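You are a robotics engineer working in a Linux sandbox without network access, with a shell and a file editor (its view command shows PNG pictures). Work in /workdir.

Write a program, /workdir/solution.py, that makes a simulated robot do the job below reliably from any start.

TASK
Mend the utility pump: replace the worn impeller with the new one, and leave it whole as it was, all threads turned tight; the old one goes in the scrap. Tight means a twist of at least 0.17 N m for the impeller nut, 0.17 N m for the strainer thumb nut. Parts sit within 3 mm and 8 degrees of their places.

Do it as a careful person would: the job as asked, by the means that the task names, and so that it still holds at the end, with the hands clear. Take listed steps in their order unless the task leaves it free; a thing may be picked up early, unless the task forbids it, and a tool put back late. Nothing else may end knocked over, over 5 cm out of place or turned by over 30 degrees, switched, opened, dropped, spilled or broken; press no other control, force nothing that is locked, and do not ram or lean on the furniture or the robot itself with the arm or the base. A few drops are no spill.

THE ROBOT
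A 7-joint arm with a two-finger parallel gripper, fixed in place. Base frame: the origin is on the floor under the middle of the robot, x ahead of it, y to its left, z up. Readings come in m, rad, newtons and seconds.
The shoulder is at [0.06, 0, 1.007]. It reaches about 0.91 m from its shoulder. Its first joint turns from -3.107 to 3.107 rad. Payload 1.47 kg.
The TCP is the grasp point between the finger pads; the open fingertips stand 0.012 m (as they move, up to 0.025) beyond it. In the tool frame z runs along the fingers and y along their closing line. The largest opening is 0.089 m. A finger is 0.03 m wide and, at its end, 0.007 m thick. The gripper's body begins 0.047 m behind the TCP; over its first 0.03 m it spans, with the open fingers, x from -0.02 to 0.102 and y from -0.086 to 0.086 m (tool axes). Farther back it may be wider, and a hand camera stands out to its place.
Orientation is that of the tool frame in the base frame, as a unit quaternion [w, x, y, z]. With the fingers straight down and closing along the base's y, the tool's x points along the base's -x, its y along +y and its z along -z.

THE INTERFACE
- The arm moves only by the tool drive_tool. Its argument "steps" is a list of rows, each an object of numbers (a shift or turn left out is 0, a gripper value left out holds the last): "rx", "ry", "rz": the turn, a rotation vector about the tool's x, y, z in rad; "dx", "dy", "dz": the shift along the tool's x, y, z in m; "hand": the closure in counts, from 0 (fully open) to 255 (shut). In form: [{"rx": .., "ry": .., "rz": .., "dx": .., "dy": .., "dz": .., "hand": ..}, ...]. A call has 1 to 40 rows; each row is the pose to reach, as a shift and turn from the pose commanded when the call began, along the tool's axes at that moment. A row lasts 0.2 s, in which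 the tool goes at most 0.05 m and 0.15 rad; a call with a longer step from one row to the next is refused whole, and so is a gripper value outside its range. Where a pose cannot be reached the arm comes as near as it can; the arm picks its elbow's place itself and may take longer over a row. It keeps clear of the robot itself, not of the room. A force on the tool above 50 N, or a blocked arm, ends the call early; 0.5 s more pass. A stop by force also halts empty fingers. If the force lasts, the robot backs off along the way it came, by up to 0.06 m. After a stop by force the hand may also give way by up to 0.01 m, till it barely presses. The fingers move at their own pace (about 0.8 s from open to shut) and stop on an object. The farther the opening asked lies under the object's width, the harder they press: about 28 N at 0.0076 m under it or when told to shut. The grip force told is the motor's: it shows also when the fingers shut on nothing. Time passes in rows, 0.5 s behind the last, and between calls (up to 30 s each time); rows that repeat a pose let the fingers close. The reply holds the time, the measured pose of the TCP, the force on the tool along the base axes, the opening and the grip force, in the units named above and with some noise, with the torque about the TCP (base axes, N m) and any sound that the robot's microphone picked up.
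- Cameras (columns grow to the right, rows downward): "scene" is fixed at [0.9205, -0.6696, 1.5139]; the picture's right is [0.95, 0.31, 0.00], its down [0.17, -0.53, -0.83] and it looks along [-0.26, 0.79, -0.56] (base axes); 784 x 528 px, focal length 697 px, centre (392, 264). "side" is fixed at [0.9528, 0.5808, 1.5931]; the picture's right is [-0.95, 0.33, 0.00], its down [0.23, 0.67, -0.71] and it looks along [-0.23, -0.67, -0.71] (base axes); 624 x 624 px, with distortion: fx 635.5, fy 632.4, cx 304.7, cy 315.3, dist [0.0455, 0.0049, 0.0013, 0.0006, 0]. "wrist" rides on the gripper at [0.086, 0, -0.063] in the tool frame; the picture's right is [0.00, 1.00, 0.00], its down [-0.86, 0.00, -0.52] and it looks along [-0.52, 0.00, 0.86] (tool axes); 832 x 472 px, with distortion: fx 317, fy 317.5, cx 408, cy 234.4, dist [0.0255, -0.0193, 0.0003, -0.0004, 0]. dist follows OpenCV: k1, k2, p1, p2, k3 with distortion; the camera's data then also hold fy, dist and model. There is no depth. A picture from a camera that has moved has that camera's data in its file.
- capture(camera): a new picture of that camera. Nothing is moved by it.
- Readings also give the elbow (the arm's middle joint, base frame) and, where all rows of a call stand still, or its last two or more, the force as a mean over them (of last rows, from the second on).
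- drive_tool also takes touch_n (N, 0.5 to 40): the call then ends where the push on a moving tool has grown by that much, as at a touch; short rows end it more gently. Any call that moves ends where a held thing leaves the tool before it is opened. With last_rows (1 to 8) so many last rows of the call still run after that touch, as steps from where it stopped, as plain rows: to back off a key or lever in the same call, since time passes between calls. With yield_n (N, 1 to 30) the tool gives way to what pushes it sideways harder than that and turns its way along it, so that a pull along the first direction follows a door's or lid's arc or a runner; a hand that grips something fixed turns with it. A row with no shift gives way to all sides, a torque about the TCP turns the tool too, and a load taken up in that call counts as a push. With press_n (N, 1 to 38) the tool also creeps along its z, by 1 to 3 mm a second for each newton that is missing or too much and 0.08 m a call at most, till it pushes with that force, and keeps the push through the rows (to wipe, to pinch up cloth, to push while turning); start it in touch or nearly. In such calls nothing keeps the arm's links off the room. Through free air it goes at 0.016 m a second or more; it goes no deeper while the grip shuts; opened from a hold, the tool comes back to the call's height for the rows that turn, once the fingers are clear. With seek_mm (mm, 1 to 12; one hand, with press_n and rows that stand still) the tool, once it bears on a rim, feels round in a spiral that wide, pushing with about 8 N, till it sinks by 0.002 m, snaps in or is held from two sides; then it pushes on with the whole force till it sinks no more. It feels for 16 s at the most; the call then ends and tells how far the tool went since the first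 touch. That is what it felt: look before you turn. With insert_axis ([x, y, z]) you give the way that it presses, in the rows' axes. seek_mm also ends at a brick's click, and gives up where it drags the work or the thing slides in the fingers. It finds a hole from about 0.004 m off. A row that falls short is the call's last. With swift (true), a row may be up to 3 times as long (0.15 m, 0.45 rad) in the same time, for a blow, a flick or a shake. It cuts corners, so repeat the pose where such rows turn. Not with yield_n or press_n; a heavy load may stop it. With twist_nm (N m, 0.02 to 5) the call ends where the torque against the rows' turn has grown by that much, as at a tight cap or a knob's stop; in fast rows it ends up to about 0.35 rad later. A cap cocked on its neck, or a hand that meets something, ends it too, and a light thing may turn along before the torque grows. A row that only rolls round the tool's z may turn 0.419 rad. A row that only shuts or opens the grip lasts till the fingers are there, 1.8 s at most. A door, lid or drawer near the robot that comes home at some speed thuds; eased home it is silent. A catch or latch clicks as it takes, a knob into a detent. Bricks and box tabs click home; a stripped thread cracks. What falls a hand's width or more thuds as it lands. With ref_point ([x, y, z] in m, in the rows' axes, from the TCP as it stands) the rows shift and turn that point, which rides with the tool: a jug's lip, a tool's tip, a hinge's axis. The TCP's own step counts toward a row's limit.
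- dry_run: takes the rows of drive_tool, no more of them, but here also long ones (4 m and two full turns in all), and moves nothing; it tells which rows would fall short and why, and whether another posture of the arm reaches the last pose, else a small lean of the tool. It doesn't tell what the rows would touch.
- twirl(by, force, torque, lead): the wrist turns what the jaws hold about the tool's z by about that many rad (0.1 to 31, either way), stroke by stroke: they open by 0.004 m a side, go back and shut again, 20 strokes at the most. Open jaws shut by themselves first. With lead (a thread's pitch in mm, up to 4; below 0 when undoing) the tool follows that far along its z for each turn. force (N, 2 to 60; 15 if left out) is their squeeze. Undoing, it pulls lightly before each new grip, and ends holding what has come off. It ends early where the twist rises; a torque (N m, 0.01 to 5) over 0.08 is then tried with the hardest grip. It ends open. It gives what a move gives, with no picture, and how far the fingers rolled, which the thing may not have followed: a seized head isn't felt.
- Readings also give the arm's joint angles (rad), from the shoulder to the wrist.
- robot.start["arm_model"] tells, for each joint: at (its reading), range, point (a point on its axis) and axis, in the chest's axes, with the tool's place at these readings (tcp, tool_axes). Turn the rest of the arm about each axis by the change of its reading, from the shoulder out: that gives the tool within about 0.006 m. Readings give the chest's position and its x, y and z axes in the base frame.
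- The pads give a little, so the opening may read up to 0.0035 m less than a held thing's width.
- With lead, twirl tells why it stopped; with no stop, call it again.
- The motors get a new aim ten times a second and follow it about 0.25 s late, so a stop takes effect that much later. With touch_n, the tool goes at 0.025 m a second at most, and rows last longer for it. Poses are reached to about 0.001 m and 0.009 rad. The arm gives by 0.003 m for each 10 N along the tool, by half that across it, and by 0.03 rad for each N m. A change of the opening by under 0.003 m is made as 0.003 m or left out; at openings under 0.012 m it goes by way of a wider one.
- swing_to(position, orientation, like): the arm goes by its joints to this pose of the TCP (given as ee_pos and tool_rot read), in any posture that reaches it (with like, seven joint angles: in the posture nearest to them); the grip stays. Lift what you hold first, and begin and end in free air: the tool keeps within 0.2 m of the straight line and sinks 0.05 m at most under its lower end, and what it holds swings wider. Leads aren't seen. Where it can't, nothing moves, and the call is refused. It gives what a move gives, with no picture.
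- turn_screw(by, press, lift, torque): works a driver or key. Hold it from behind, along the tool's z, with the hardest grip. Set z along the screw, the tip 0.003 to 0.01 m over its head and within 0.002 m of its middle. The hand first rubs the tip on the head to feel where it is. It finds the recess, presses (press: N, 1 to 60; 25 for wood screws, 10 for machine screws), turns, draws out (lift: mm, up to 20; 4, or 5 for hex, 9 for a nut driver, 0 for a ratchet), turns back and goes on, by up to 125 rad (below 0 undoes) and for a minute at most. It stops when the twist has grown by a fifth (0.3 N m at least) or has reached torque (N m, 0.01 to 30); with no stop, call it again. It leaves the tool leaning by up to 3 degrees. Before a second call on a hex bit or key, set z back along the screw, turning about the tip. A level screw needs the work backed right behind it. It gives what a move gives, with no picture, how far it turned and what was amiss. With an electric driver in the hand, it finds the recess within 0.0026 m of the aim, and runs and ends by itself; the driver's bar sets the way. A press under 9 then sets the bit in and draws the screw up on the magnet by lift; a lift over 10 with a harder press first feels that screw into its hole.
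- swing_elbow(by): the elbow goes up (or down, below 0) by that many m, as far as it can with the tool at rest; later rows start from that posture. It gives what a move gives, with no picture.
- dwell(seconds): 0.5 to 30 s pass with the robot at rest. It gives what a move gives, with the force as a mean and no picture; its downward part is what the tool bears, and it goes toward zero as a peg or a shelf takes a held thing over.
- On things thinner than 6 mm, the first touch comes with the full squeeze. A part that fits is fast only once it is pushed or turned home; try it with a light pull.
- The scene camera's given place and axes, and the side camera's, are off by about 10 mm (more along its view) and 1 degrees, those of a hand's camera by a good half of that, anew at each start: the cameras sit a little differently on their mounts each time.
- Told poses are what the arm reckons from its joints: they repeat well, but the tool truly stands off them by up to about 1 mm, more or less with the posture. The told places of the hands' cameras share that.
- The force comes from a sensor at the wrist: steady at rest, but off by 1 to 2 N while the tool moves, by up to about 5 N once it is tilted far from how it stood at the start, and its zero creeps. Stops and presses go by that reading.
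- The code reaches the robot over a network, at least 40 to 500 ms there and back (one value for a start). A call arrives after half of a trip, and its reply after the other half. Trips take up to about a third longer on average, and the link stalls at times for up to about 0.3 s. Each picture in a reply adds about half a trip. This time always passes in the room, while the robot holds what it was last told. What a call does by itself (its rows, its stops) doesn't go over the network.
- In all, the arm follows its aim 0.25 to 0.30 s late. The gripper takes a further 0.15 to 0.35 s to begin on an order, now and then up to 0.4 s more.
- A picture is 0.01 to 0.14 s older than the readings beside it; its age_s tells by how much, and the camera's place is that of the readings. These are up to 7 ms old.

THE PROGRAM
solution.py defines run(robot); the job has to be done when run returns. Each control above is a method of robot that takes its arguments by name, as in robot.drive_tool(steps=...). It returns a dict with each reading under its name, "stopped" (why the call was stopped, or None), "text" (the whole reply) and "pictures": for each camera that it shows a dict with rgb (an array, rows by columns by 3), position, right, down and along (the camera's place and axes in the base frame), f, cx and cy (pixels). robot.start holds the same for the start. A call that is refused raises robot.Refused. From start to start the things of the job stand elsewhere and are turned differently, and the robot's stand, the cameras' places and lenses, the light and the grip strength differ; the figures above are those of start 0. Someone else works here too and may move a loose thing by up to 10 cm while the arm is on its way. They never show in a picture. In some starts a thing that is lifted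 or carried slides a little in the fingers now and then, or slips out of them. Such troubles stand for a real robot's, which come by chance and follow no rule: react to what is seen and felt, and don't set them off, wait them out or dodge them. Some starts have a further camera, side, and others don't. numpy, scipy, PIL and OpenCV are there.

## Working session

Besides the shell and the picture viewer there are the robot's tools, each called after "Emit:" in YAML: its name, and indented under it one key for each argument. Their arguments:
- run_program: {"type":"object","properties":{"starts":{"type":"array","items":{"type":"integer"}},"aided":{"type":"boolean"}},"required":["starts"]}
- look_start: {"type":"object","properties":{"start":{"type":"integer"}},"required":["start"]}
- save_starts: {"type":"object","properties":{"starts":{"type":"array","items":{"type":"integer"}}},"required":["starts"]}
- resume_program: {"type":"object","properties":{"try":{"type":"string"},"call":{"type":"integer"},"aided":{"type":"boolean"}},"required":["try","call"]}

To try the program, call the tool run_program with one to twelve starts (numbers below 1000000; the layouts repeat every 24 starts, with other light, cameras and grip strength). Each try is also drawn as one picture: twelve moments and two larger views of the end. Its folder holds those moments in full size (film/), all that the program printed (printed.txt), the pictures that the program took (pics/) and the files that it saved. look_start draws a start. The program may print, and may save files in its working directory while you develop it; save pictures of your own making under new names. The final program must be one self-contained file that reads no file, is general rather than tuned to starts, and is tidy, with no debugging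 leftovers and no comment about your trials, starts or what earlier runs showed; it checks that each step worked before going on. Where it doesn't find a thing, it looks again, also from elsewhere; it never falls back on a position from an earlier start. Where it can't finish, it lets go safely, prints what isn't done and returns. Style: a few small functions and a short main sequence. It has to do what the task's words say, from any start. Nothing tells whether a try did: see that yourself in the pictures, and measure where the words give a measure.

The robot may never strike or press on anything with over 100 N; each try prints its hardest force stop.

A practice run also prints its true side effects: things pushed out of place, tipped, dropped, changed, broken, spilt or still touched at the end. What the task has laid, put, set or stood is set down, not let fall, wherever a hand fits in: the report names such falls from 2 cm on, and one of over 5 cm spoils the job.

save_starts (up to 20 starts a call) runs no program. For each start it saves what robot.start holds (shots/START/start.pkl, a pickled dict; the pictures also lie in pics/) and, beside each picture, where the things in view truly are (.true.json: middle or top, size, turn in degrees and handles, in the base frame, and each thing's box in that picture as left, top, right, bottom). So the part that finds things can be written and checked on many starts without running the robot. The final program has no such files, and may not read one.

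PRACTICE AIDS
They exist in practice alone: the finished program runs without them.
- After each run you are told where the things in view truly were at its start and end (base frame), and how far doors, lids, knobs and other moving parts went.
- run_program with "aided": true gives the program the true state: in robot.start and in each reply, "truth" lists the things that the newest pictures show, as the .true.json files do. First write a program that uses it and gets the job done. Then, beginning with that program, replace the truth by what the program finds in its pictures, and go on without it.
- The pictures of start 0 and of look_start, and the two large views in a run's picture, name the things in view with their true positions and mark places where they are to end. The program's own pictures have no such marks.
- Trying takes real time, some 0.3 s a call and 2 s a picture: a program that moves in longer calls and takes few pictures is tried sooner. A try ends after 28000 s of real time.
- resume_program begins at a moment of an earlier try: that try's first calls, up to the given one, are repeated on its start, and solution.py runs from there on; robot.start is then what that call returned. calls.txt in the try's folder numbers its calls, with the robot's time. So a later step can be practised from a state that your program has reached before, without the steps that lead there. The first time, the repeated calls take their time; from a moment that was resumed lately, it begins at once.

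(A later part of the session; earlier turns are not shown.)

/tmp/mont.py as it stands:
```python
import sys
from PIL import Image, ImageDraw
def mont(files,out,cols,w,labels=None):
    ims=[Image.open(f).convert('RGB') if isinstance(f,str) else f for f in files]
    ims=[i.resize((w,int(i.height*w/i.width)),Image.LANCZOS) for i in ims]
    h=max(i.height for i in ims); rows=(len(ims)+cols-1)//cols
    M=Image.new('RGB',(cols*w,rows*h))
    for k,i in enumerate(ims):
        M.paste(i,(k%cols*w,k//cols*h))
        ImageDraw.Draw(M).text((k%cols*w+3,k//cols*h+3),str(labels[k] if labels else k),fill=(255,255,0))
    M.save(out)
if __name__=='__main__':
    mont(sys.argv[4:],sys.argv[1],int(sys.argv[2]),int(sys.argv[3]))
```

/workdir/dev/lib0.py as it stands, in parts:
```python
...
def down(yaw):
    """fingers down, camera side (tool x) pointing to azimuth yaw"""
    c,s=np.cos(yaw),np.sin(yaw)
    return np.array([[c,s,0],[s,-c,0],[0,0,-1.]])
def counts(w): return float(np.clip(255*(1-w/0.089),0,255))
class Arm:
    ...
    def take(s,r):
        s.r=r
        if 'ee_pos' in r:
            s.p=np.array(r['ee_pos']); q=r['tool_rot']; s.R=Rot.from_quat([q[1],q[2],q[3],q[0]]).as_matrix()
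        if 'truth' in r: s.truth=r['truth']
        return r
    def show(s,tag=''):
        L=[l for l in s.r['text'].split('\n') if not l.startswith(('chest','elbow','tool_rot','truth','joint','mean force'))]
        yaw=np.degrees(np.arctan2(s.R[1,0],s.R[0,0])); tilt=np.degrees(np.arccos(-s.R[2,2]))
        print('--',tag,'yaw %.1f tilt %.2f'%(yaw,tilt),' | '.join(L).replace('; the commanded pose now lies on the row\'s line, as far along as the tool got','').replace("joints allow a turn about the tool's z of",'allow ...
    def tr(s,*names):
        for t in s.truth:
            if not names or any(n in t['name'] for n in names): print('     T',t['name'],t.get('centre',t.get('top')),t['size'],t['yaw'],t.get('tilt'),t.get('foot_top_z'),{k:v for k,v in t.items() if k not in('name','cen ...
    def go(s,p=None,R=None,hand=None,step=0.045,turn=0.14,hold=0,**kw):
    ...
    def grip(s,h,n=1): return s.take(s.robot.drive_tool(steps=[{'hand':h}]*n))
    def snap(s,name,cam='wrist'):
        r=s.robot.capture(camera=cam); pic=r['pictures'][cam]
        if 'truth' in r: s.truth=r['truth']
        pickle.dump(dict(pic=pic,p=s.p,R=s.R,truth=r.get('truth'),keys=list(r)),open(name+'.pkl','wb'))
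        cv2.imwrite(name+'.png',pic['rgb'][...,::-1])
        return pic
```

```bash
cd /workdir; R=$(ls -d runs/* | tail -1); echo $R; cut -c1-330 $R/printed.txt;  python3 /tmp/mont.py /tmp/a.png 2 832 $R/d1.png $R/d2.png $R/d3.png $R/d4.png; tail -1 $R/calls.txt
```

```text
runs/007_start23
--  yaw 0.1 tilt 0.11 t: 468.5 | ee_pos: [0.5194, -0.1201, 0.8998] | force: [-0.1, -0.3, -1.2] | torque: [0.05, -0.01, 0.01] | grip_width: 0.072 | grip_force: 0.0 
-- 0.06 yaw 0.1 tilt 0.00 t: 469.8 | ee_pos: [0.5195, -0.1201, 0.8999] | force: [0.0, -0.3, -0.8] | torque: [0.05, 0.01, 0.01] | grip_width: 0.06 | grip_force: 0.0 
-- 0.056 yaw 0.1 tilt 0.00 t: 471.0 | ee_pos: [0.5195, -0.1202, 0.8999] | force: [-0.2, -0.5, -0.8] | torque: [0.07, -0.01, 0.01] | grip_width: 0.0569 | grip_force: 2.9 
-- 0.052 yaw 0.1 tilt 0.00 t: 472.7 | ee_pos: [0.5201, -0.1203, 0.9] | force: [-0.4, -0.2, -0.2] | torque: [0.04, -0.05, 0.0] | grip_width: 0.0569 | grip_force: 16.0 
--  yaw 0.1 tilt 0.00 t: 474.7 | ee_pos: [0.5195, -0.1202, 0.9105] | force: [-0.2, -0.2, -0.9] | torque: [0.03, -0.02, 0.01] | grip_width: 0.0569 | grip_force: 15.3 
--  yaw -0.3 tilt 0.11 t: 476.5 | ee_pos: [0.5206, -0.1194, 0.9695] | force: [0.0, -0.4, -0.9] | torque: [0.06, 0.01, 0.01] | grip_width: 0.0569 | grip_force: 15.9 
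     T suction plate [0.52, -0.12, 0.881] [0.14, 0.14, 0.022] -90.0 0 [0.87, 0.892] 
     T inlet filter sleeve [0.521, -0.12, 0.955] [0.057, 0.057, 0.024] -90.0 0 [0.943, 0.968] 
-- put yaw -0.3 tilt 0.16 t: 482.2 | ee_pos: [0.3614, -0.3199, 0.7657] | force: [0.1, -0.4, -0.1] | torque: [0.08, 0.03, 0.01] | grip_width: 0.0569 | grip_force: 15.5 | stopped in row 1: the force on the tool changed by as much as was asked | STOP
     T suction plate [0.52, -0.12, 0.881] [0.14, 0.14, 0.022] -90.0 0 [0.87, 0.892] 
     T inlet filter sleeve [0.362, -0.32, 0.752] [0.057, 0.057, 0.024] -90.0 0 [0.74, 0.764] 
-- boss yaw -0.1 tilt 0.32 t: 493.6 | ee_pos: [0.5198, -0.1203, 0.8999] | force: [-0.1, -0.2, 0.1] | torque: [0.0, -0.11, 0.01] | grip_width: 0.0389 | grip_force: 27.6 
--  yaw 0.0 tilt 0.23 t: 495.2 | ee_pos: [0.5204, -0.1196, 0.9096] | force: [-0.1, -0.1, -2.1] | torque: [0.02, 0.0, 0.0] | grip_width: 0.0389 | grip_force: 27.5 
--  yaw -0.1 tilt 0.41 t: 497.0 | ee_pos: [0.5199, -0.1195, 0.9702] | force: [0.0, -0.2, -1.3] | torque: [0.04, 0.01, 0.01] | grip_width: 0.0389 | grip_force: 28.2 
     T suction plate [0.52, -0.12, 0.951] [0.14, 0.14, 0.022] -90.0 0 [0.94, 0.963] 
     T inlet filter sleeve [0.362, -0.32, 0.752] [0.057, 0.057, 0.024] -90.0 0 [0.74, 0.764] 
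-- put yaw 0.2 tilt 0.16 t: 503.7 | ee_pos: [0.6301, 0.0797, 0.7696] | force: [-0.1, -0.4, -1.1] | torque: [0.07, -0.01, 0.0] | grip_width: 0.0389 | grip_force: 28.2 | stopped in row 1: the force on the tool changed by as much as was asked | STOP
     T new impeller [0.331, -0.217, 0.753] [0.067, 0.07, 0.026] 21.0 0 [0.74, 0.766] 
     T suction plate [0.631, 0.08, 0.751] [0.14, 0.14, 0.022] -90.0 0 [0.74, 0.762] 
     T impeller nut [0.52, -0.12, 0.887] [0.02, 0.02, 0.014] -90.0 0 [0.88, 0.894] 
     T worn impeller [0.52, -0.12, 0.867] [0.067, 0.07, 0.026] -90.0 0 [0.854, 0.88] 
-- twirl yaw -16.4 tilt 0.26 t: 557.7 | ee_pos: [0.52, -0.1197, 0.9064] | force: [0.0, -0.2, -0.2] | torque: [0.03, 0.01, 0.0] | grip_width: 0.0312 | grip_force: 0.0 | fingers rolled: -6.004 | strokes: 5 
     T new impeller [0.331, -0.217, 0.753] [0.067, 0.07, 0.026] 21.0 0 [0.74, 0.766] 
     T impeller nut [0.52, -0.12, 0.888] [0.02, 0.02, 0.014] -107.0 0 [0.881, 0.895] 
     T worn impeller [0.52, -0.12, 0.867] [0.067, 0.07, 0.026] -90.0 0 [0.854, 0.88] 
93 558.0 s capture
```

View /tmp/a.png

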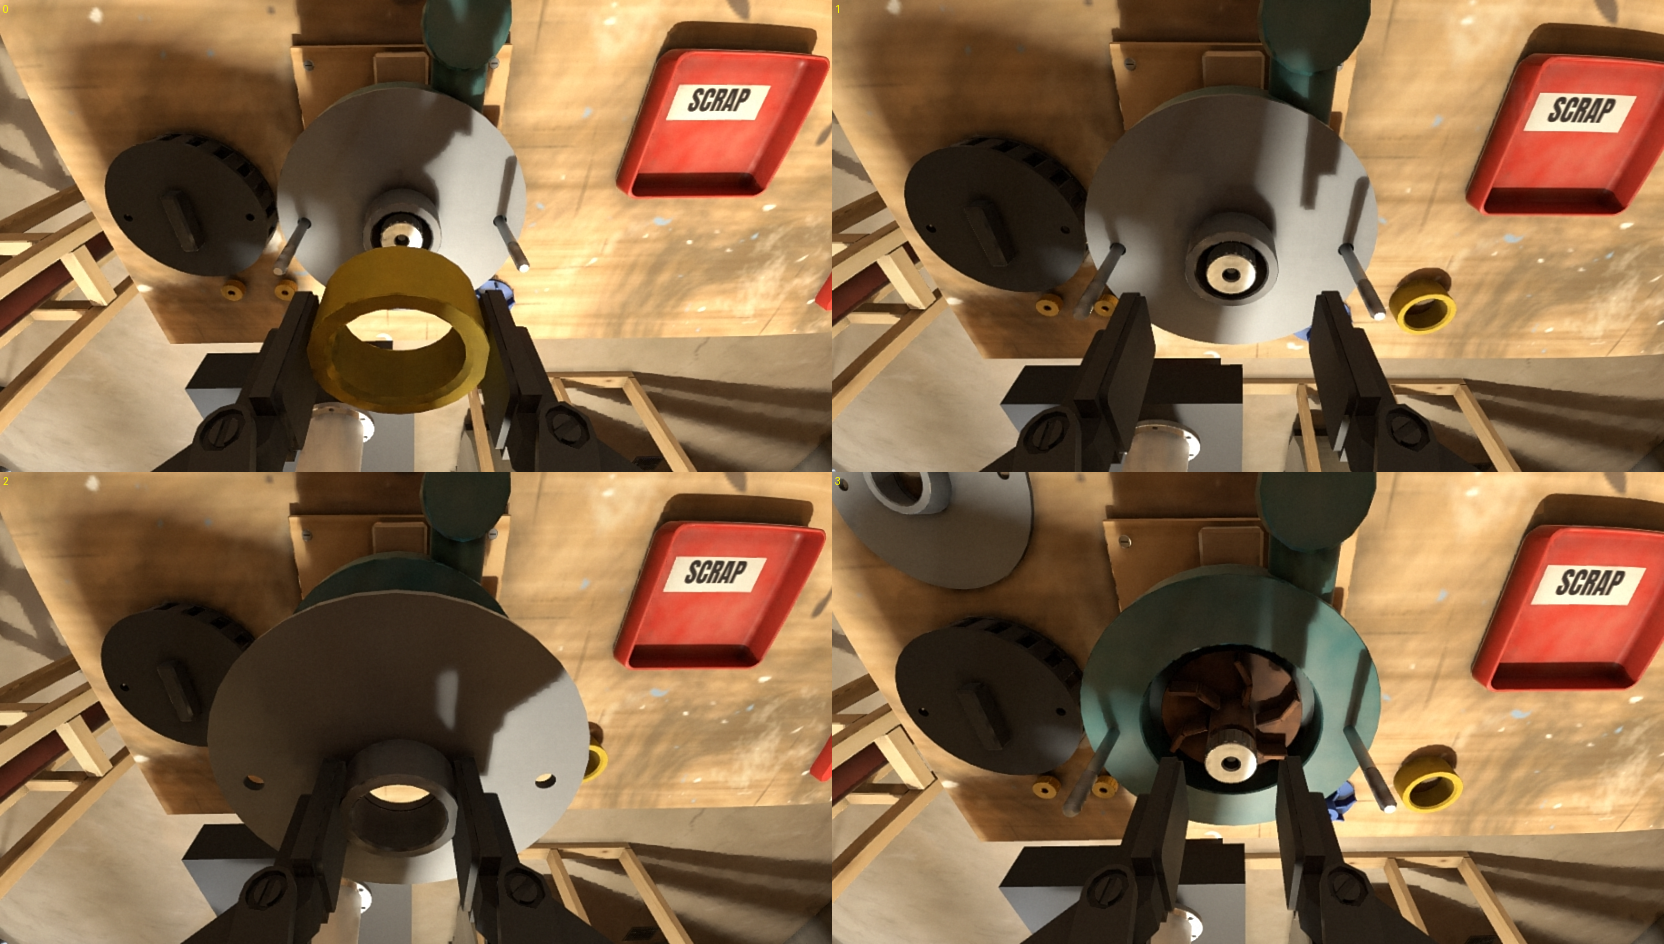

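```bash
cd /workdir/dev; cat > e5.py <<'E'
def run(robot):
    A=Arm(robot)
    c=np.array([0.52,-0.12,0]); u=np.array([0,-1.,0]); v=np.array([1.,0,0]); z=np.array([0,0,1.])
    A.take(robot.dwell(seconds=0.5))
    def put(q,zz,w):
        A.go(q+0.99*z,down(0)); A.go(q+(zz+0.008)*z,down(0)); A.go(q+(zz-0.005)*z,down(0),touch_n=3); A.show('put'); A.grip(counts(w)); A.go(q+0.99*z,down(0)); 
    for k in range(4):
        A.take(robot.twirl(by=-31,lead=-1.0,force=25)); A.show('twirl')
        if A.r['grip_force']>3: break
    A.go(A.p+0.05*z); A.go(A.p+0.01*z,down(0)); A.snap('e0'); A.tr('impeller')
    put(c-0.08*u-0.16*v,0.766,0.04)
    A.go(c+0.99*z,down(0)); A.go(c+0.91*z,down(0),hand=counts(0.034)); A.snap('e1')
    A.go(c+0.895*z,down(0),touch_n=4); A.show(); A.grip(255); A.show('hub')
    A.go(c+0.905*z,down(0),step=0.003); A.show(); A.go(c+0.97*z,down(0),hold=3); A.show(); A.snap('e2'); A.tr('impeller')
    put(np.array([0.54,-0.39,0]),0.785,0.04)
    A.go(c+0.99*z,down(0)); A.go(c+0.90*z,down(0)); A.snap('e3'); A.tr('impeller')
    A.go(c+0.90*z,down(np.pi/2)); A.snap('e4')
    A.go(c+0.99*z,down(0))
    q=np.array([0.331,-0.217,0])
    A.go(q+0.99*z,down(0)); A.go(q+0.80*z,down(0),hand=counts(0.034)); A.snap('e5'); A.go(q+0.80*z-0.07*v,down(0)); A.snap('e6')
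E
cat lib0.py e5.py > ../solution.py
```

```text
(no output)
```

Emit:
resume_program:
  try: "007_start23"
  call: 93
  aided: true

```text
start 23: the program ran to its end; ended at 769 s after 36 calls; force stops 0; side effects: none; picture: runs/008_start23/film.png
truly, at the start (base frame, m): new impeller middle [0.331, -0.217, 0.753], turned 21.0 degrees; suction plate middle [0.52, -0.12, 0.881], turned -90.0 degrees; strainer foot middle [0.52, -0.12, 0.897], turned -90.0 degrees; strainer thumb nut middle [0.52, -0.064, 0.912], turned -90.0 degrees; strainer thumb nut middle [0.52, -0.176, 0.912], turned -90.0 degrees; scrap top [0.54, -0.39, 0.744], turned -90.0 degrees
truly, at the end (base frame, m): new impeller middle [0.331, -0.217, 0.753], turned 21.0 degrees; suction plate middle [0.631, 0.08, 0.751], turned -90.0 degrees; inlet filter sleeve middle [0.362, -0.32, 0.752], turned -90.0 degrees; strainer foot middle [0.47, 0.079, 0.763], turned -90.0 degrees; impeller nut middle [0.361, -0.04, 0.747], turned -90.0 degrees; strainer thumb nut middle [0.361, 0.02, 0.747], turned -90.0 degrees; worn impeller middle [0.541, -0.391, 0.757], turned -90.0 degrees; scrap top [0.54, -0.39, 0.744], turned -90.0 degrees; scrap tray middle [0.54, -0.39, 0.752], turned -90.0 degrees
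.03, 0.0] | grip_width: 0.0312 | grip_force: 0.1 | fingers rolled: -15.184 | strokes: 6 
-- twirl yaw 133.5 tilt 0.65 t: 697.5 | ee_pos: [0.5198, -0.1196, 0.9105] | force: [-0.1, -0.6, -0.2] | torque: [0.1, -0.01, 0.01] | grip_width: 0.0312 | grip_force: 0.0 | fingers rolled: -15.708 | strokes: 6 
-- twirl yaw 133.2 tilt 0.67 t: 715.5 | ee_pos: [0.5205, -0.1199, 0.916] | force: [-0.2, -0.1, -1.2] | torque: [0.03, -0.02, -0.01] | grip_width: 0.0199 | grip_force: 27.7 | fingers rolled: -3.142 | strokes: 2 | stopped: it has come off its thread and is still held | STOP
     T new impeller [0.331, -0.217, 0.753] [0.067, 0.07, 0.026] 21.0 0 [0.74, 0.766] 
     T impeller nut [0.52, -0.121, 0.958] [0.02, 0.02, 0.014] -90.0 1 [0.951, 0.965] 
     T worn impeller [0.52, -0.12, 0.867] [0.067, 0.07, 0.026] -90.0 0 [0.854, 0.88] 
-- put yaw 0.1 tilt 0.16 t: 726.9 | ee_pos: [0.3604, -0.0401, 0.7651] | force: [-0.4, -0.9, 0.3] | torque: [0.11, -0.03, 0.01] | grip_width: 0.0199 | grip_force: 27.7 | stopped in row 1: the force on the tool changed by as much as was asked | STOP
--  yaw 0.2 tilt 0.11 t: 737.9 | ee_pos: [0.5196, -0.1203, 0.8955] | force: [-0.3, -0.6, -0.2] | torque: [0.11, -0.03, 0.0] | grip_width: 0.0343 | grip_force: 0.0 
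-- hub yaw 0.2 tilt 0.11 t: 739.5 | ee_pos: [0.5196, -0.1202, 0.8956] | force: [0.0, -0.2, -0.3] | torque: [0.11, 0.01, 0.0] | grip_width: 0.0204 | grip_force: 28.1 
--  yaw 0.2 tilt 0.11 t: 741.1 | ee_pos: [0.52, -0.1204, 0.9041] | force: [-0.3, -0.1, -0.8] | torque: [0.08, -0.02, -0.01] | grip_width: 0.0204 | grip_force: 27.8 
--  yaw -0.3 tilt 0.49 t: 742.9 | ee_pos: [0.5202, -0.1202, 0.9708] | force: [0.0, 0.2, -0.9] | torque: [-0.02, 0.01, 0.0] | grip_width: 0.0204 | grip_force: 27.7 
     T new impeller [0.331, -0.217, 0.753] [0.067, 0.07, 0.026] 21.0 0 [0.74, 0.766] 
     T impeller nut [0.361, -0.04, 0.747] [0.02, 0.02, 0.014] -90.0 0 [0.74, 0.754] 
     T worn impeller [0.52, -0.12, 0.942] [0.067, 0.07, 0.026] -90.0 1 [0.929, 0.956] 
-- put yaw 0.1 tilt 0.26 t: 748.9 | ee_pos: [0.5407, -0.3911, 0.7853] | force: [0.0, -0.2, -0.2] | torque: [0.07, 0.0, 0.01] | grip_width: 0.0204 | grip_force: 27.5 | stopped in row 1: the force on the tool changed by as much as was asked | STOP
     T new impeller [0.331, -0.217, 0.753] [0.067, 0.07, 0.026] 21.0 0 [0.74, 0.766] 
     T impeller nut [0.361, -0.04, 0.747] [0.02, 0.02, 0.014] -90.0 0 [0.74, 0.754] 
     T worn impeller [0.541, -0.391, 0.757] [0.067, 0.07, 0.026] -90.0 0 [0.744, 0.77]
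```

```bash
cd /workdir; R=$(ls -d runs/* | tail -1); echo $R; python3 - $R <<'E'
import sys; sys.path.insert(0,'/tmp')
from mont import *
R=sys.argv[1]
mont([Image.open(f'{R}/{n}.png').crop((250,120,560,430)) for n in 'e1 e2 e3 e4 e5 e6'.split()],'/tmp/a.png',3,560)
E
tail -1 $R/calls.txt; cut -c1-300 $R/printed.txt | head -12
```

```text
runs/008_start23
129 768.8 s capture
-- twirl yaw 133.4 tilt 0.51 t: 623.6 | ee_pos: [0.5198, -0.1195, 0.9085] | force: [0.1, -0.4, -0.3] | torque: [0.06, 0.03, 0.0] | grip_width: 0.0312 | grip_force: 0.1 | fingers rolled: -15.184 | strokes: 6 
-- twirl yaw 133.5 tilt 0.65 t: 697.5 | ee_pos: [0.5198, -0.1196, 0.9105] | force: [-0.1, -0.6, -0.2] | torque: [0.1, -0.01, 0.01] | grip_width: 0.0312 | grip_force: 0.0 | fingers rolled: -15.708 | strokes: 6 
-- twirl yaw 133.2 tilt 0.67 t: 715.5 | ee_pos: [0.5205, -0.1199, 0.916] | force: [-0.2, -0.1, -1.2] | torque: [0.03, -0.02, -0.01] | grip_width: 0.0199 | grip_force: 27.7 | fingers rolled: -3.142 | strokes: 2 | stopped: it has come off its thread and is still held | STOP
     T new impeller [0.331, -0.217, 0.753] [0.067, 0.07, 0.026] 21.0 0 [0.74, 0.766] 
     T impeller nut [0.52, -0.121, 0.958] [0.02, 0.02, 0.014] -90.0 1 [0.951, 0.965] 
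     T worn impeller [0.52, -0.12, 0.867] [0.067, 0.07, 0.026] -90.0 0 [0.854, 0.88] 
-- put yaw 0.1 tilt 0.16 t: 726.9 | ee_pos: [0.3604, -0.0401, 0.7651] | force: [-0.4, -0.9, 0.3] | torque: [0.11, -0.03, 0.01] | grip_width: 0.0199 | grip_force: 27.7 | stopped in row 1: the force on the tool changed by as much as was asked | STOP
--  yaw 0.2 tilt 0.11 t: 737.9 | ee_pos: [0.5196, -0.1203, 0.8955] | force: [-0.3, -0.6, -0.2] | torque: [0.11, -0.03, 0.0] | grip_width: 0.0343 | grip_force: 0.0 
-- hub yaw 0.2 tilt 0.11 t: 739.5 | ee_pos: [0.5196, -0.1202, 0.8956] | force: [0.0, -0.2, -0.3] | torque: [0.11, 0.01, 0.0] | grip_width: 0.0204 | grip_force: 28.1 
--  yaw 0.2 tilt 0.11 t: 741.1 | ee_pos: [0.52, -0.1204, 0.9041] | force: [-0.3, -0.1, -0.8] | torque: [0.08, -0.02, -0.01] | grip_width: 0.0204 | grip_force: 27.8 
--  yaw -0.3 tilt 0.49 t: 742.9 | ee_pos: [0.5202, -0.1202, 0.9708] | force: [0.0, 0.2, -0.9] | torque: [-0.02, 0.01, 0.0] | grip_width: 0.0204 | grip_force: 27.7 
     T new impeller [0.331, -0.217, 0.753] [0.067, 0.07, 0.026] 21.0 0 [0.74, 0.766] 
```

View /tmp/a.png

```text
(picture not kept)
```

```bash
cd /workdir/dev; ls ../runs; cat > e6.py <<'E'
def run(robot):
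    A=Arm(robot)
    c=np.array([0.52,-0.12,0]); u=np.array([0,-1.,0]); v=np.array([1.,0,0]); z=np.array([0,0,1.])
    A.take(robot.dwell(seconds=0.5))
    def pick(q,zz,w,yaw=0):
        A.go(q+0.99*z,down(yaw),hand=counts(w)); A.go(q+(zz+0.02)*z,down(yaw)); A.go(q+zz*z,down(yaw),touch_n=4); A.grip(255); A.show('pick'); A.go(q+0.99*z,down(yaw))
    A.go(A.p*[1,1,0]+0.9*z)
    pick(np.array([0.331,-0.217,0]),0.781,0.036,np.radians(-9))
    A.go(c+0.99*z,down(0)); A.go(c+0.94*z,down(0)); A.snap('f0'); A.tr('impeller')
    A.go(c+0.89*z,down(0),touch_n=4); A.show('insert'); A.snap('f1'); A.tr('impeller')
    if A.p[2]>0.90:
        A.go(press_n=8,seek_mm=3,hold=3); A.show('seek'); A.snap('f2'); A.tr('impeller')
    A.grip(counts(0.034)); A.go(c+0.99*z,down(0))
    pick(np.array([0.361,-0.04,0]),0.767,0.036)
    A.go(c+0.99*z,down(0)); A.go(c+0.93*z,down(0)); A.snap('f3'); A.tr('impeller')
    A.go(c+0.90*z,down(0),touch_n=3); A.show('nut on'); A.snap('f4'); A.tr('impeller nut')
    for k in range(5):
        A.take(robot.twirl(by=31,lead=1.0,force=25,torque=0.25)); A.show('twirl'); A.snap('f5_%d'%k); A.tr('impeller')
        if A.r['stopped']: break
E
cat lib0.py e6.py > ../solution.py
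```

```text
003_start0
004_start23
005_start23
006_start23
007_start23
008_start23
```

Emit:
resume_program:
  try: "008_start23"
  call: 129
  aided: true

```text
start 23: the program ran to its end; ended at 968 s after 30 calls; force stops 0; side effects: none; picture: runs/009_start23/film.png
truly, at the start (base frame, m): new impeller middle [0.331, -0.217, 0.753], turned 21.0 degrees; suction plate middle [0.52, -0.12, 0.881], turned -90.0 degrees; strainer foot middle [0.52, -0.12, 0.897], turned -90.0 degrees; strainer thumb nut middle [0.52, -0.064, 0.912], turned -90.0 degrees; strainer thumb nut middle [0.52, -0.176, 0.912], turned -90.0 degrees; scrap top [0.54, -0.39, 0.744], turned -90.0 degrees
truly, at the end (base frame, m): new impeller middle [0.521, -0.12, 0.867], turned 30.0 degrees; suction plate middle [0.631, 0.08, 0.751], turned -90.0 degrees; inlet filter sleeve middle [0.362, -0.32, 0.752], turned -90.0 degrees; strainer foot middle [0.47, 0.079, 0.763], turned -90.0 degrees; impeller nut middle [0.52, -0.12, 0.887], turned -87.0 degrees; strainer thumb nut middle [0.361, 0.02, 0.747], turned -90.0 degrees; strainer thumb nut middle [0.362, 0.08, 0.747], turned -90.0 degrees; worn impeller middle [0.541, -0.391, 0.757], turned -90.0 degrees; scrap top [0.54, -0.39, 0.744], turned -90.0 degrees; scrap tray middle [0.54, -0.39, 0.752], turned -90.0 degrees; pump leaflet middle [0.816, -0.407, 0.873], turned -93.0 degrees
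as asked | STOP
     T new impeller [0.521, -0.12, 0.867] [0.067, 0.07, 0.026] 30.0 0 [0.854, 0.88] 
     T impeller nut [0.361, -0.04, 0.747] [0.02, 0.02, 0.014] -90.0 0 [0.74, 0.754] 
     T worn impeller [0.541, -0.391, 0.757] [0.067, 0.07, 0.026] -90.0 0 [0.744, 0.77] 
-- pick yaw -0.0 tilt 0.47 t: 801.0 | ee_pos: [0.3611, -0.0404, 0.7673] | force: [-0.3, -0.3, -0.4] | torque: [0.05, -0.02, 0.01] | grip_width: 0.0204 | grip_force: 27.7 
     T new impeller [0.521, -0.12, 0.867] [0.067, 0.07, 0.026] 30.0 0 [0.854, 0.88] 
     T impeller nut [0.521, -0.12, 0.909] [0.02, 0.02, 0.014] -90.0 1 [0.902, 0.917] 
     T worn impeller [0.541, -0.391, 0.757] [0.067, 0.07, 0.026] -90.0 0 [0.744, 0.77] 
-- nut on yaw 0.2 tilt 0.16 t: 809.4 | ee_pos: [0.5201, -0.1196, 0.9134] | force: [-0.3, -0.5, -0.1] | torque: [0.11, -0.03, 0.02] | grip_width: 0.0204 | grip_force: 27.7 | stopped in row 1: the force on the tool changed by as much as was asked | STOP
     T impeller nut [0.52, -0.12, 0.893] [0.02, 0.02, 0.014] -90.0 0 [0.886, 0.9] 
-- twirl yaw -170.1 tilt 0.72 t: 873.1 | ee_pos: [0.5197, -0.1198, 0.9108] | force: [0.4, -0.1, -0.2] | torque: [0.02, 0.07, 0.0] | grip_width: 0.0317 | grip_force: 0.2 | fingers rolled: 18.675 | strokes: 7 
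     T new impeller [0.521, -0.12, 0.867] [0.067, 0.07, 0.026] 30.0 0 [0.854, 0.88] 
     T impeller nut [0.52, -0.12, 0.89] [0.02, 0.02, 0.014] -80.0 0 [0.883, 0.897] 
     T worn impeller [0.541, -0.391, 0.757] [0.067, 0.07, 0.026] -90.0 0 [0.744, 0.77] 
-- twirl yaw -170.4 tilt 0.62 t: 934.1 | ee_pos: [0.5203, -0.1195, 0.9079] | force: [0.1, -0.7, -0.4] | torque: [0.12, 0.02, 0.0] | grip_width: 0.0317 | grip_force: 0.1 | fingers rolled: 15.708 | strokes: 6 
     T new impeller [0.521, -0.12, 0.867] [0.067, 0.07, 0.026] 30.0 0 [0.854, 0.88] 
     T impeller nut [0.52, -0.12, 0.887] [0.02, 0.02, 0.014] 100.0 0 [0.88, 0.894] 
     T worn impeller [0.541, -0.391, 0.757] [0.067, 0.07, 0.026] -90.0 0 [0.744, 0.77] 
-- twirl yaw -1.1 tilt 0.57 t: 967.8 | ee_pos: [0.52, -0.1197, 0.907] | force: [-0.3, -0.4, -0.2] | torque: [0.07, -0.02, 0.01] | grip_width: 0.0319 | grip_force: 0.0 | fingers rolled: 3.194 | strokes: 4 | stopped: the twist at the wrist rose to the torque asked for | STOP
     T new impeller [0.521, -0.12, 0.867] [0.067, 0.07, 0.026] 30.0 0 [0.854, 0.88] 
     T impeller nut [0.52, -0.12, 0.887] [0.02, 0.02, 0.014] -87.0 0 [0.88, 0.894] 
     T worn impeller [0.541, -0.391, 0.757] [0.067, 0.07, 0.026] -90.0 0 [0.744, 0.77]
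```

```bash
cd /workdir; R=$(ls -d runs/* | tail -1); echo $R; cat $R/calls.txt | tail -22 | tr '\n' ';'; cut -c1-380 $R/printed.txt | grep -v worn
```

```text
runs/009_start23
138 787.5 s drive_tool;139 787.8 s capture;140 790.9 s drive_tool;141 791.3 s capture;142 792.8 s drive_tool;143 794.2 s drive_tool;144 796.0 s drive_tool;145 797.8 s drive_tool;146 799.4 s drive_tool;147 801.0 s drive_tool;148 802.8 s drive_tool;149 805.1 s drive_tool;150 807.2 s drive_tool;151 807.4 s capture;152 809.4 s drive_tool;153 809.6 s capture;154 873.1 s twirl;155 873.4 s capture;156 934.1 s twirl;157 934.3 s capture;158 967.8 s twirl;159 968.1 s capture;-- pick yaw -8.9 tilt 0.16 t: 781.2 | ee_pos: [0.3313, -0.2169, 0.7815] | force: [0.2, -0.5, -0.4] | torque: [0.06, 0.03, 0.01] | grip_width: 0.0216 | grip_force: 27.6 
     T new impeller [0.52, -0.121, 0.911] [0.067, 0.07, 0.026] 30.0 0 [0.898, 0.924] 
     T impeller nut [0.361, -0.04, 0.747] [0.02, 0.02, 0.014] -90.0 0 [0.74, 0.754] 
-- insert yaw 0.0 tilt 0.26 t: 790.9 | ee_pos: [0.5204, -0.1201, 0.8956] | force: [0.0, -0.1, 0.2] | torque: [0.05, 0.07, 0.01] | grip_width: 0.0216 | grip_force: 28.6 | stopped in row 2: the force on the tool changed by as much as was asked | STOP
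     T new impeller [0.521, -0.12, 0.867] [0.067, 0.07, 0.026] 30.0 0 [0.854, 0.88] 
     T impeller nut [0.361, -0.04, 0.747] [0.02, 0.02, 0.014] -90.0 0 [0.74, 0.754] 
-- pick yaw -0.0 tilt 0.47 t: 801.0 | ee_pos: [0.3611, -0.0404, 0.7673] | force: [-0.3, -0.3, -0.4] | torque: [0.05, -0.02, 0.01] | grip_width: 0.0204 | grip_force: 27.7 
     T new impeller [0.521, -0.12, 0.867] [0.067, 0.07, 0.026] 30.0 0 [0.854, 0.88] 
     T impeller nut [0.521, -0.12, 0.909] [0.02, 0.02, 0.014] -90.0 1 [0.902, 0.917] 
-- nut on yaw 0.2 tilt 0.16 t: 809.4 | ee_pos: [0.5201, -0.1196, 0.9134] | force: [-0.3, -0.5, -0.1] | torque: [0.11, -0.03, 0.02] | grip_width: 0.0204 | grip_force: 27.7 | stopped in row 1: the force on the tool changed by as much as was asked | STOP
     T impeller nut [0.52, -0.12, 0.893] [0.02, 0.02, 0.014] -90.0 0 [0.886, 0.9] 
-- twirl yaw -170.1 tilt 0.72 t: 873.1 | ee_pos: [0.5197, -0.1198, 0.9108] | force: [0.4, -0.1, -0.2] | torque: [0.02, 0.07, 0.0] | grip_width: 0.0317 | grip_force: 0.2 | fingers rolled: 18.675 | strokes: 7 
     T new impeller [0.521, -0.12, 0.867] [0.067, 0.07, 0.026] 30.0 0 [0.854, 0.88] 
     T impeller nut [0.52, -0.12, 0.89] [0.02, 0.02, 0.014] -80.0 0 [0.883, 0.897] 
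-- twirl yaw -170.4 tilt 0.62 t: 934.1 | ee_pos: [0.5203, -0.1195, 0.9079] | force: [0.1, -0.7, -0.4] | torque: [0.12, 0.02, 0.0] | grip_width: 0.0317 | grip_force: 0.1 | fingers rolled: 15.708 | strokes: 6 
     T new impeller [0.521, -0.12, 0.867] [0.067, 0.07, 0.026] 30.0 0 [0.854, 0.88] 
     T impeller nut [0.52, -0.12, 0.887] [0.02, 0.02, 0.014] 100.0 0 [0.88, 0.894] 
-- twirl yaw -1.1 tilt 0.57 t: 967.8 | ee_pos: [0.52, -0.1197, 0.907] | force: [-0.3, -0.4, -0.2] | torque: [0.07, -0.02, 0.01] | grip_width: 0.0319 | grip_force: 0.0 | fingers rolled: 3.194 | strokes: 4 | stopped: the twist at the wrist rose to the torque asked for | STOP
     T new impeller [0.521, -0.12, 0.867] [0.067, 0.07, 0.026] 30.0 0 [0.854, 0.88] 
     T impeller nut [0.52, -0.12, 0.887] [0.02, 0.02, 0.014] -87.0 0 [0.88, 0.894] 
```

```bash
cd /workdir/dev; cat > e7.py <<'E'
def run(robot):
    A=Arm(robot)
    c=np.array([0.52,-0.12,0]); u=np.array([0,-1.,0]); v=np.array([1.,0,0]); z=np.array([0,0,1.])
    A.take(robot.dwell(seconds=0.5))
    def yawof(n):
        A.snap('tmp'); return [(t['yaw'],t['centre']) for t in A.truth if t['name']==n]
    def curve(name,steps):
        A.grip(255); print('t0',A.r['wrist_torque'],A.r['grip_width'])
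        for s in steps:
            A.take(robot.drive_tool(steps=[{'rz':s}]*3)); print('  yaw %.1f'%np.degrees(np.arctan2(A.R[1,0],A.R[0,0])),A.r['wrist_torque'],yawof(name),[l for l in A.r['text'].split('\n') if 'sound' in l or 'heard' in l])
        A.grip(counts(0.034))
    curve('impeller nut',[0.015]*9)
    def pick(q,zz,w,yaw=0):
        A.go(q+1.0*z,down(yaw),hand=counts(w)); A.go(q+(zz+0.02)*z,down(yaw)); A.go(q+zz*z,down(yaw),touch_n=4); A.grip(255); A.go(q+1.0*z,down(yaw))
    def fit(q,z0,zz,w,name):
        A.go(q+1.0*z,down(0)); A.go(q+z0*z,down(0)); A.go(q+z0*z,down(0)); A.go(q+(zz-0.004)*z,down(0),touch_n=4); A.show('insert '+name); print(yawof(name))
        if A.p[2]>zz+0.003:
            A.go(press_n=8,seek_mm=3,hold=3); A.show('seek'); print(yawof(name))
        if w: A.grip(counts(w)); A.go(q+1.0*z,down(0))
    A.go(c+1.0*z,down(0))
    pick(np.array([0.631,0.08,0]),0.770,0.056); fit(c+0.002*v,0.955,0.90,0.056,'suction plate')
    pick(np.array([0.362,-0.32,0]),0.766,0.075); fit(c,0.93,0.90,0.072,'inlet filter sleeve')
    pick(np.array([0.47,0.079,0]),0.798,0.03); fit(c+0.002*u,0.965,0.932,0.03,'strainer foot')
    pick(np.array([0.361,0.02,0]),0.767,0.036); fit(c-0.056*u+0.002*v,0.955,0.938,0,'strainer thumb nut')
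    for k in range(5):
        A.take(robot.twirl(by=31,lead=1.0,force=25,torque=0.25)); A.show('twirl'); print(yawof('strainer thumb nut'))
        if A.r['stopped']: break
    curve('strainer thumb nut',[0.015]*9)
E
cat lib0.py e7.py > ../solution.py
```

```text
(no output)
```

Emit:
resume_program:
  try: "009_start23"
  call: 159
  aided: true

```text
start 23: the program ran to its end; ended at 1261 s after 98 calls; force stops 0; side effects: none; picture: runs/010_start23/film.png
truly, at the start (base frame, m): new impeller middle [0.331, -0.217, 0.753], turned 21.0 degrees; suction plate middle [0.52, -0.12, 0.881], turned -90.0 degrees; strainer foot middle [0.52, -0.12, 0.897], turned -90.0 degrees; strainer thumb nut middle [0.52, -0.064, 0.912], turned -90.0 degrees; strainer thumb nut middle [0.52, -0.176, 0.912], turned -90.0 degrees; scrap top [0.54, -0.39, 0.744], turned -90.0 degrees
truly, at the end (base frame, m): new impeller middle [0.52, -0.12, 0.867], turned 29.0 degrees; suction plate middle [0.52, -0.12, 0.881], turned -90.0 degrees; inlet filter sleeve middle [0.52, -0.121, 0.886], turned -90.0 degrees; strainer foot middle [0.53, 0.058, 0.763], turned -89.0 degrees; impeller nut middle [0.52, -0.12, 0.887], turned -90.0 degrees; strainer thumb nut middle [0.52, -0.064, 0.912], turned -91.0 degrees; strainer thumb nut middle [0.362, 0.08, 0.747], turned -90.0 degrees; worn impeller middle [0.541, -0.391, 0.757], turned -90.0 degrees; scrap top [0.54, -0.39, 0.744], turned -90.0 degrees; scrap tray middle [0.54, -0.39, 0.752], turned -90.0 degrees
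26 t: 1076.5 | ee_pos: [0.5221, -0.0643, 0.944] | force: [-0.3, -0.1, 0.0] | torque: [0.06, 0.07, 0.01] | grip_width: 0.0221 | grip_force: 27.6 | stopped in row 1: the force on the tool changed by as much as was asked | STOP
[(-90.0, [0.522, -0.065, 0.924]), (-90.0, [0.362, 0.08, 0.747])]
-- seek yaw -0.1 tilt 0.36 t: 1079.9 | ee_pos: [0.5205, -0.0638, 0.9377] | force: [0.5, -0.1, -0.6] | torque: [0.09, 0.01, 0.01] | grip_width: 0.0221 | grip_force: 28.4 | the tool went since the first touch: [-0.0016, 0.0007, -0.0064] | stopped in row 4: it sank and bears again, or is held from two sides; the commanded pose is now the measured one | STOP
[(-90.0, [0.52, -0.064, 0.918]), (-90.0, [0.362, 0.08, 0.747])]
-- twirl yaw -160.5 tilt 0.36 t: 1144.8 | ee_pos: [0.52, -0.0637, 0.9352] | force: [0.0, -0.6, 0.1] | torque: [0.09, 0.01, 0.0] | grip_width: 0.0343 | grip_force: 0.1 | fingers rolled: 18.5 | strokes: 7 
[(-70.0, [0.52, -0.064, 0.915]), (-90.0, [0.362, 0.08, 0.747])]
-- twirl yaw -160.2 tilt 0.62 t: 1207.5 | ee_pos: [0.5197, -0.0634, 0.9333] | force: [-0.3, -0.6, -0.1] | torque: [0.09, -0.03, 0.01] | grip_width: 0.0343 | grip_force: 0.1 | fingers rolled: 15.708 | strokes: 6 
[(110.0, [0.52, -0.064, 0.912]), (-90.0, [0.362, 0.08, 0.747])]
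-- twirl yaw -3.7 tilt 0.47 t: 1241.5 | ee_pos: [0.5198, -0.0636, 0.9326] | force: [-0.1, -0.4, -0.3] | torque: [0.05, 0.0, 0.01] | grip_width: 0.0343 | grip_force: 0.1 | fingers rolled: 3.194 | strokes: 4 | stopped: the twist at the wrist rose to the torque asked for | STOP
[(-91.0, [0.52, -0.064, 0.912]), (-90.0, [0.362, 0.08, 0.747])]
t0 [0.04, 0.02, 0.06] 0.0223
  yaw -3.9 [0.06, -0.01, 0.42] [(-91.0, [0.52, -0.064, 0.912]), (-90.0, [0.362, 0.08, 0.747])] []
  yaw -4.8 [0.07, -0.02, 0.4] [(-91.0, [0.52, -0.064, 0.912]), (-90.0, [0.362, 0.08, 0.747])] []
  yaw -5.7 [0.06, 0.02, 0.4] [(-91.0, [0.52, -0.064, 0.912]), (-90.0, [0.362, 0.08, 0.747])] []
  yaw -6.7 [0.04, 0.01, 0.36] [(-91.0, [0.52, -0.064, 0.912]), (-90.0, [0.362, 0.08, 0.747])] []
  yaw -7.3 [0.04, -0.03, 0.35] [(-91.0, [0.52, -0.064, 0.912]), (-90.0, [0.362, 0.08, 0.747])] []
  yaw -8.3 [0.0, -0.01, 0.31] [(-91.0, [0.52, -0.064, 0.912]), (-90.0, [0.362, 0.08, 0.747])] []
  yaw -8.9 [0.03, -0.02, 0.32] [(-91.0, [0.52, -0.064, 0.912]), (-90.0, [0.362, 0.08, 0.747])] []
  yaw -10.0 [0.09, 0.0, 0.31] [(-91.0, [0.52, -0.064, 0.912]), (-90.0, [0.362, 0.08, 0.747])] []
  yaw -11.0 [0.1, -0.05, 0.33] [(-91.0, [0.52, -0.064, 0.912]), (-90.0, [0.362, 0.08, 0.747])] []
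```

```bash
cd /workdir; R=$(ls -d runs/* | tail -1); echo $R; cut -c1-420 $R/printed.txt | head -26
```

```text
runs/010_start23
t0 [0.01, 0.0, 0.08] 0.0209
  yaw -1.5 [0.19, -0.06, 0.28] [(-88.0, [0.52, -0.12, 0.887])] []
  yaw -2.4 [-0.01, 0.04, 0.3] [(-88.0, [0.52, -0.12, 0.887])] []
  yaw -3.3 [0.18, -0.06, 0.24] [(-88.0, [0.52, -0.12, 0.887])] []
  yaw -4.1 [0.12, -0.06, 0.28] [(-89.0, [0.52, -0.12, 0.887])] []
  yaw -4.9 [0.06, -0.05, 0.31] [(-89.0, [0.52, -0.12, 0.887])] []
  yaw -5.7 [-0.06, 0.05, 0.13] [(-89.0, [0.52, -0.12, 0.887])] []
  yaw -6.7 [0.17, -0.05, 0.13] [(-90.0, [0.52, -0.12, 0.887])] []
  yaw -7.5 [0.03, 0.03, 0.1] [(-90.0, [0.52, -0.12, 0.887])] []
  yaw -8.6 [0.12, -0.05, 0.12] [(-90.0, [0.52, -0.12, 0.887])] []
-- insert suction plate yaw 0.1 tilt 0.58 t: 1008.5 | ee_pos: [0.5219, -0.1193, 0.9492] | force: [-0.1, -0.2, -1.2] | torque: [0.04, 0.01, 0.01] | grip_width: 0.0389 | grip_force: 27.6 | stopped in row 1: the force on the tool changed by as much as was asked | STOP
[(-90.0, [0.523, -0.12, 0.93])]
-- seek yaw -0.0 tilt 0.16 t: 1016.7 | ee_pos: [0.5199, -0.1184, 0.9007] | force: [-0.3, -0.2, -0.2] | torque: [0.01, -0.04, 0.0] | grip_width: 0.0389 | grip_force: 27.6 | the tool went since the first touch: [-0.0032, 0.0013, -0.0482] | stopped in row 4: it sank and bears again, or is held from two sides; the commanded pose is now the measured one | STOP
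[(-90.0, [0.52, -0.119, 0.881])]
-- insert inlet filter sleeve yaw 0.3 tilt 0.32 t: 1036.5 | ee_pos: [0.5204, -0.1202, 0.8958] | force: [0.6, -0.1, -0.4] | torque: [0.02, 0.1, 0.01] | grip_width: 0.0569 | grip_force: 26.7 
[(-90.0, [0.52, -0.121, 0.891])]
-- insert strainer foot yaw 0.1 tilt 0.00 t: 1057.7 | ee_pos: [0.5203, -0.1222, 0.9285] | force: [0.2, -0.6, 0.0] | torque: [0.1, 0.03, 0.01] | grip_width: 0.0 | grip_force: 22.6 
[(-89.0, [0.53, 0.058, 0.763])]
-- insert strainer thumb nut yaw -0.0 tilt 0.26 t: 1076.5 | ee_pos: [0.5221, -0.0643, 0.944] | force: [-0.3, -0.1, 0.0] | torque: [0.06, 0.07, 0.01] | grip_width: 0.0221 | grip_force: 27.6 | stopped in row 1: the force on the tool changed by as much as was asked | STOP
[(-90.0, [0.522, -0.065, 0.924]), (-90.0, [0.362, 0.08, 0.747])]
-- seek yaw -0.1 tilt 0.36 t: 1079.9 | ee_pos: [0.5205, -0.0638, 0.9377] | force: [0.5, -0.1, -0.6] | torque: [0.09, 0.01, 0.01] | grip_width: 0.0221 | grip_force: 28.4 | the tool went since the first touch: [-0.0016, 0.0007, -0.0064] | stopped in row 4: it sank and bears again, or is held from two sides; the commanded pose is now the measured one | STOP
[(-90.0, [0.52, -0.064, 0.918]), (-90.0, [0.362, 0.08, 0.747])]
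-- twirl yaw -160.5 tilt 0.36 t: 1144.8 | ee_pos: [0.52, -0.0637, 0.9352] | force: [0.0, -0.6, 0.1] | torque: [0.09, 0.01, 0.0] | grip_width: 0.0343 | grip_force: 0.1 | fingers rolled: 18.5 | strokes: 7 
[(-70.0, [0.52, -0.064, 0.915]), (-90.0, [0.362, 0.08, 0.747])]
-- twirl yaw -160.2 tilt 0.62 t: 1207.5 | ee_pos: [0.5197, -0.0634, 0.9333] | force: [-0.3, -0.6, -0.1] | torque: [0.09, -0.03, 0.01] | grip_width: 0.0343 | grip_force: 0.1 | fingers rolled: 15.708 | strokes: 6 
[(110.0, [0.52, -0.064, 0.912]), (-90.0, [0.362, 0.08, 0.747])]
```

```bash
cd /workdir; R=runs/010_start23; ls $R/pics | grep png | tail -24 | tr '\n' ' '; grep -n capture $R/calls.txt | tail -17 | head -6; python3 - <<'E'
import sys,glob; sys.path.insert(0,'/tmp')
from mont import *
f=sorted(glob.glob('/workdir/runs/010_start23/pics/*wrist.png'))[-18:-14]
print(f)
mont(f,'/tmp/a.png',2,640)
E
```

```text
196_wrist.png 198_wrist.png 200_wrist.png 203_wrist.png 205_wrist.png 207_wrist.png 219_wrist.png 221_wrist.png 234_wrist.png 246_wrist.png 258_wrist.png 260_wrist.png 263_wrist.png 266_wrist.png 268_wrist.png 271_wrist.png 273_wrist.png 275_wrist.png 277_wrist.png 279_wrist.png 281_wrist.png 283_wrist.png 285_wrist.png 287_wrist.png 193:193 1017.0 s capture
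205:205 1036.9 s capture
217:217 1058.0 s capture
229:229 1076.8 s capture
231:231 1080.2 s capture
233:233 1145.0 s capture
['/workdir/runs/010_start23/pics/219_wrist.png', '/workdir/runs/010_start23/pics/221_wrist.png', '/workdir/runs/010_start23/pics/234_wrist.png', '/workdir/runs/010_start23/pics/246_wrist.png']
```

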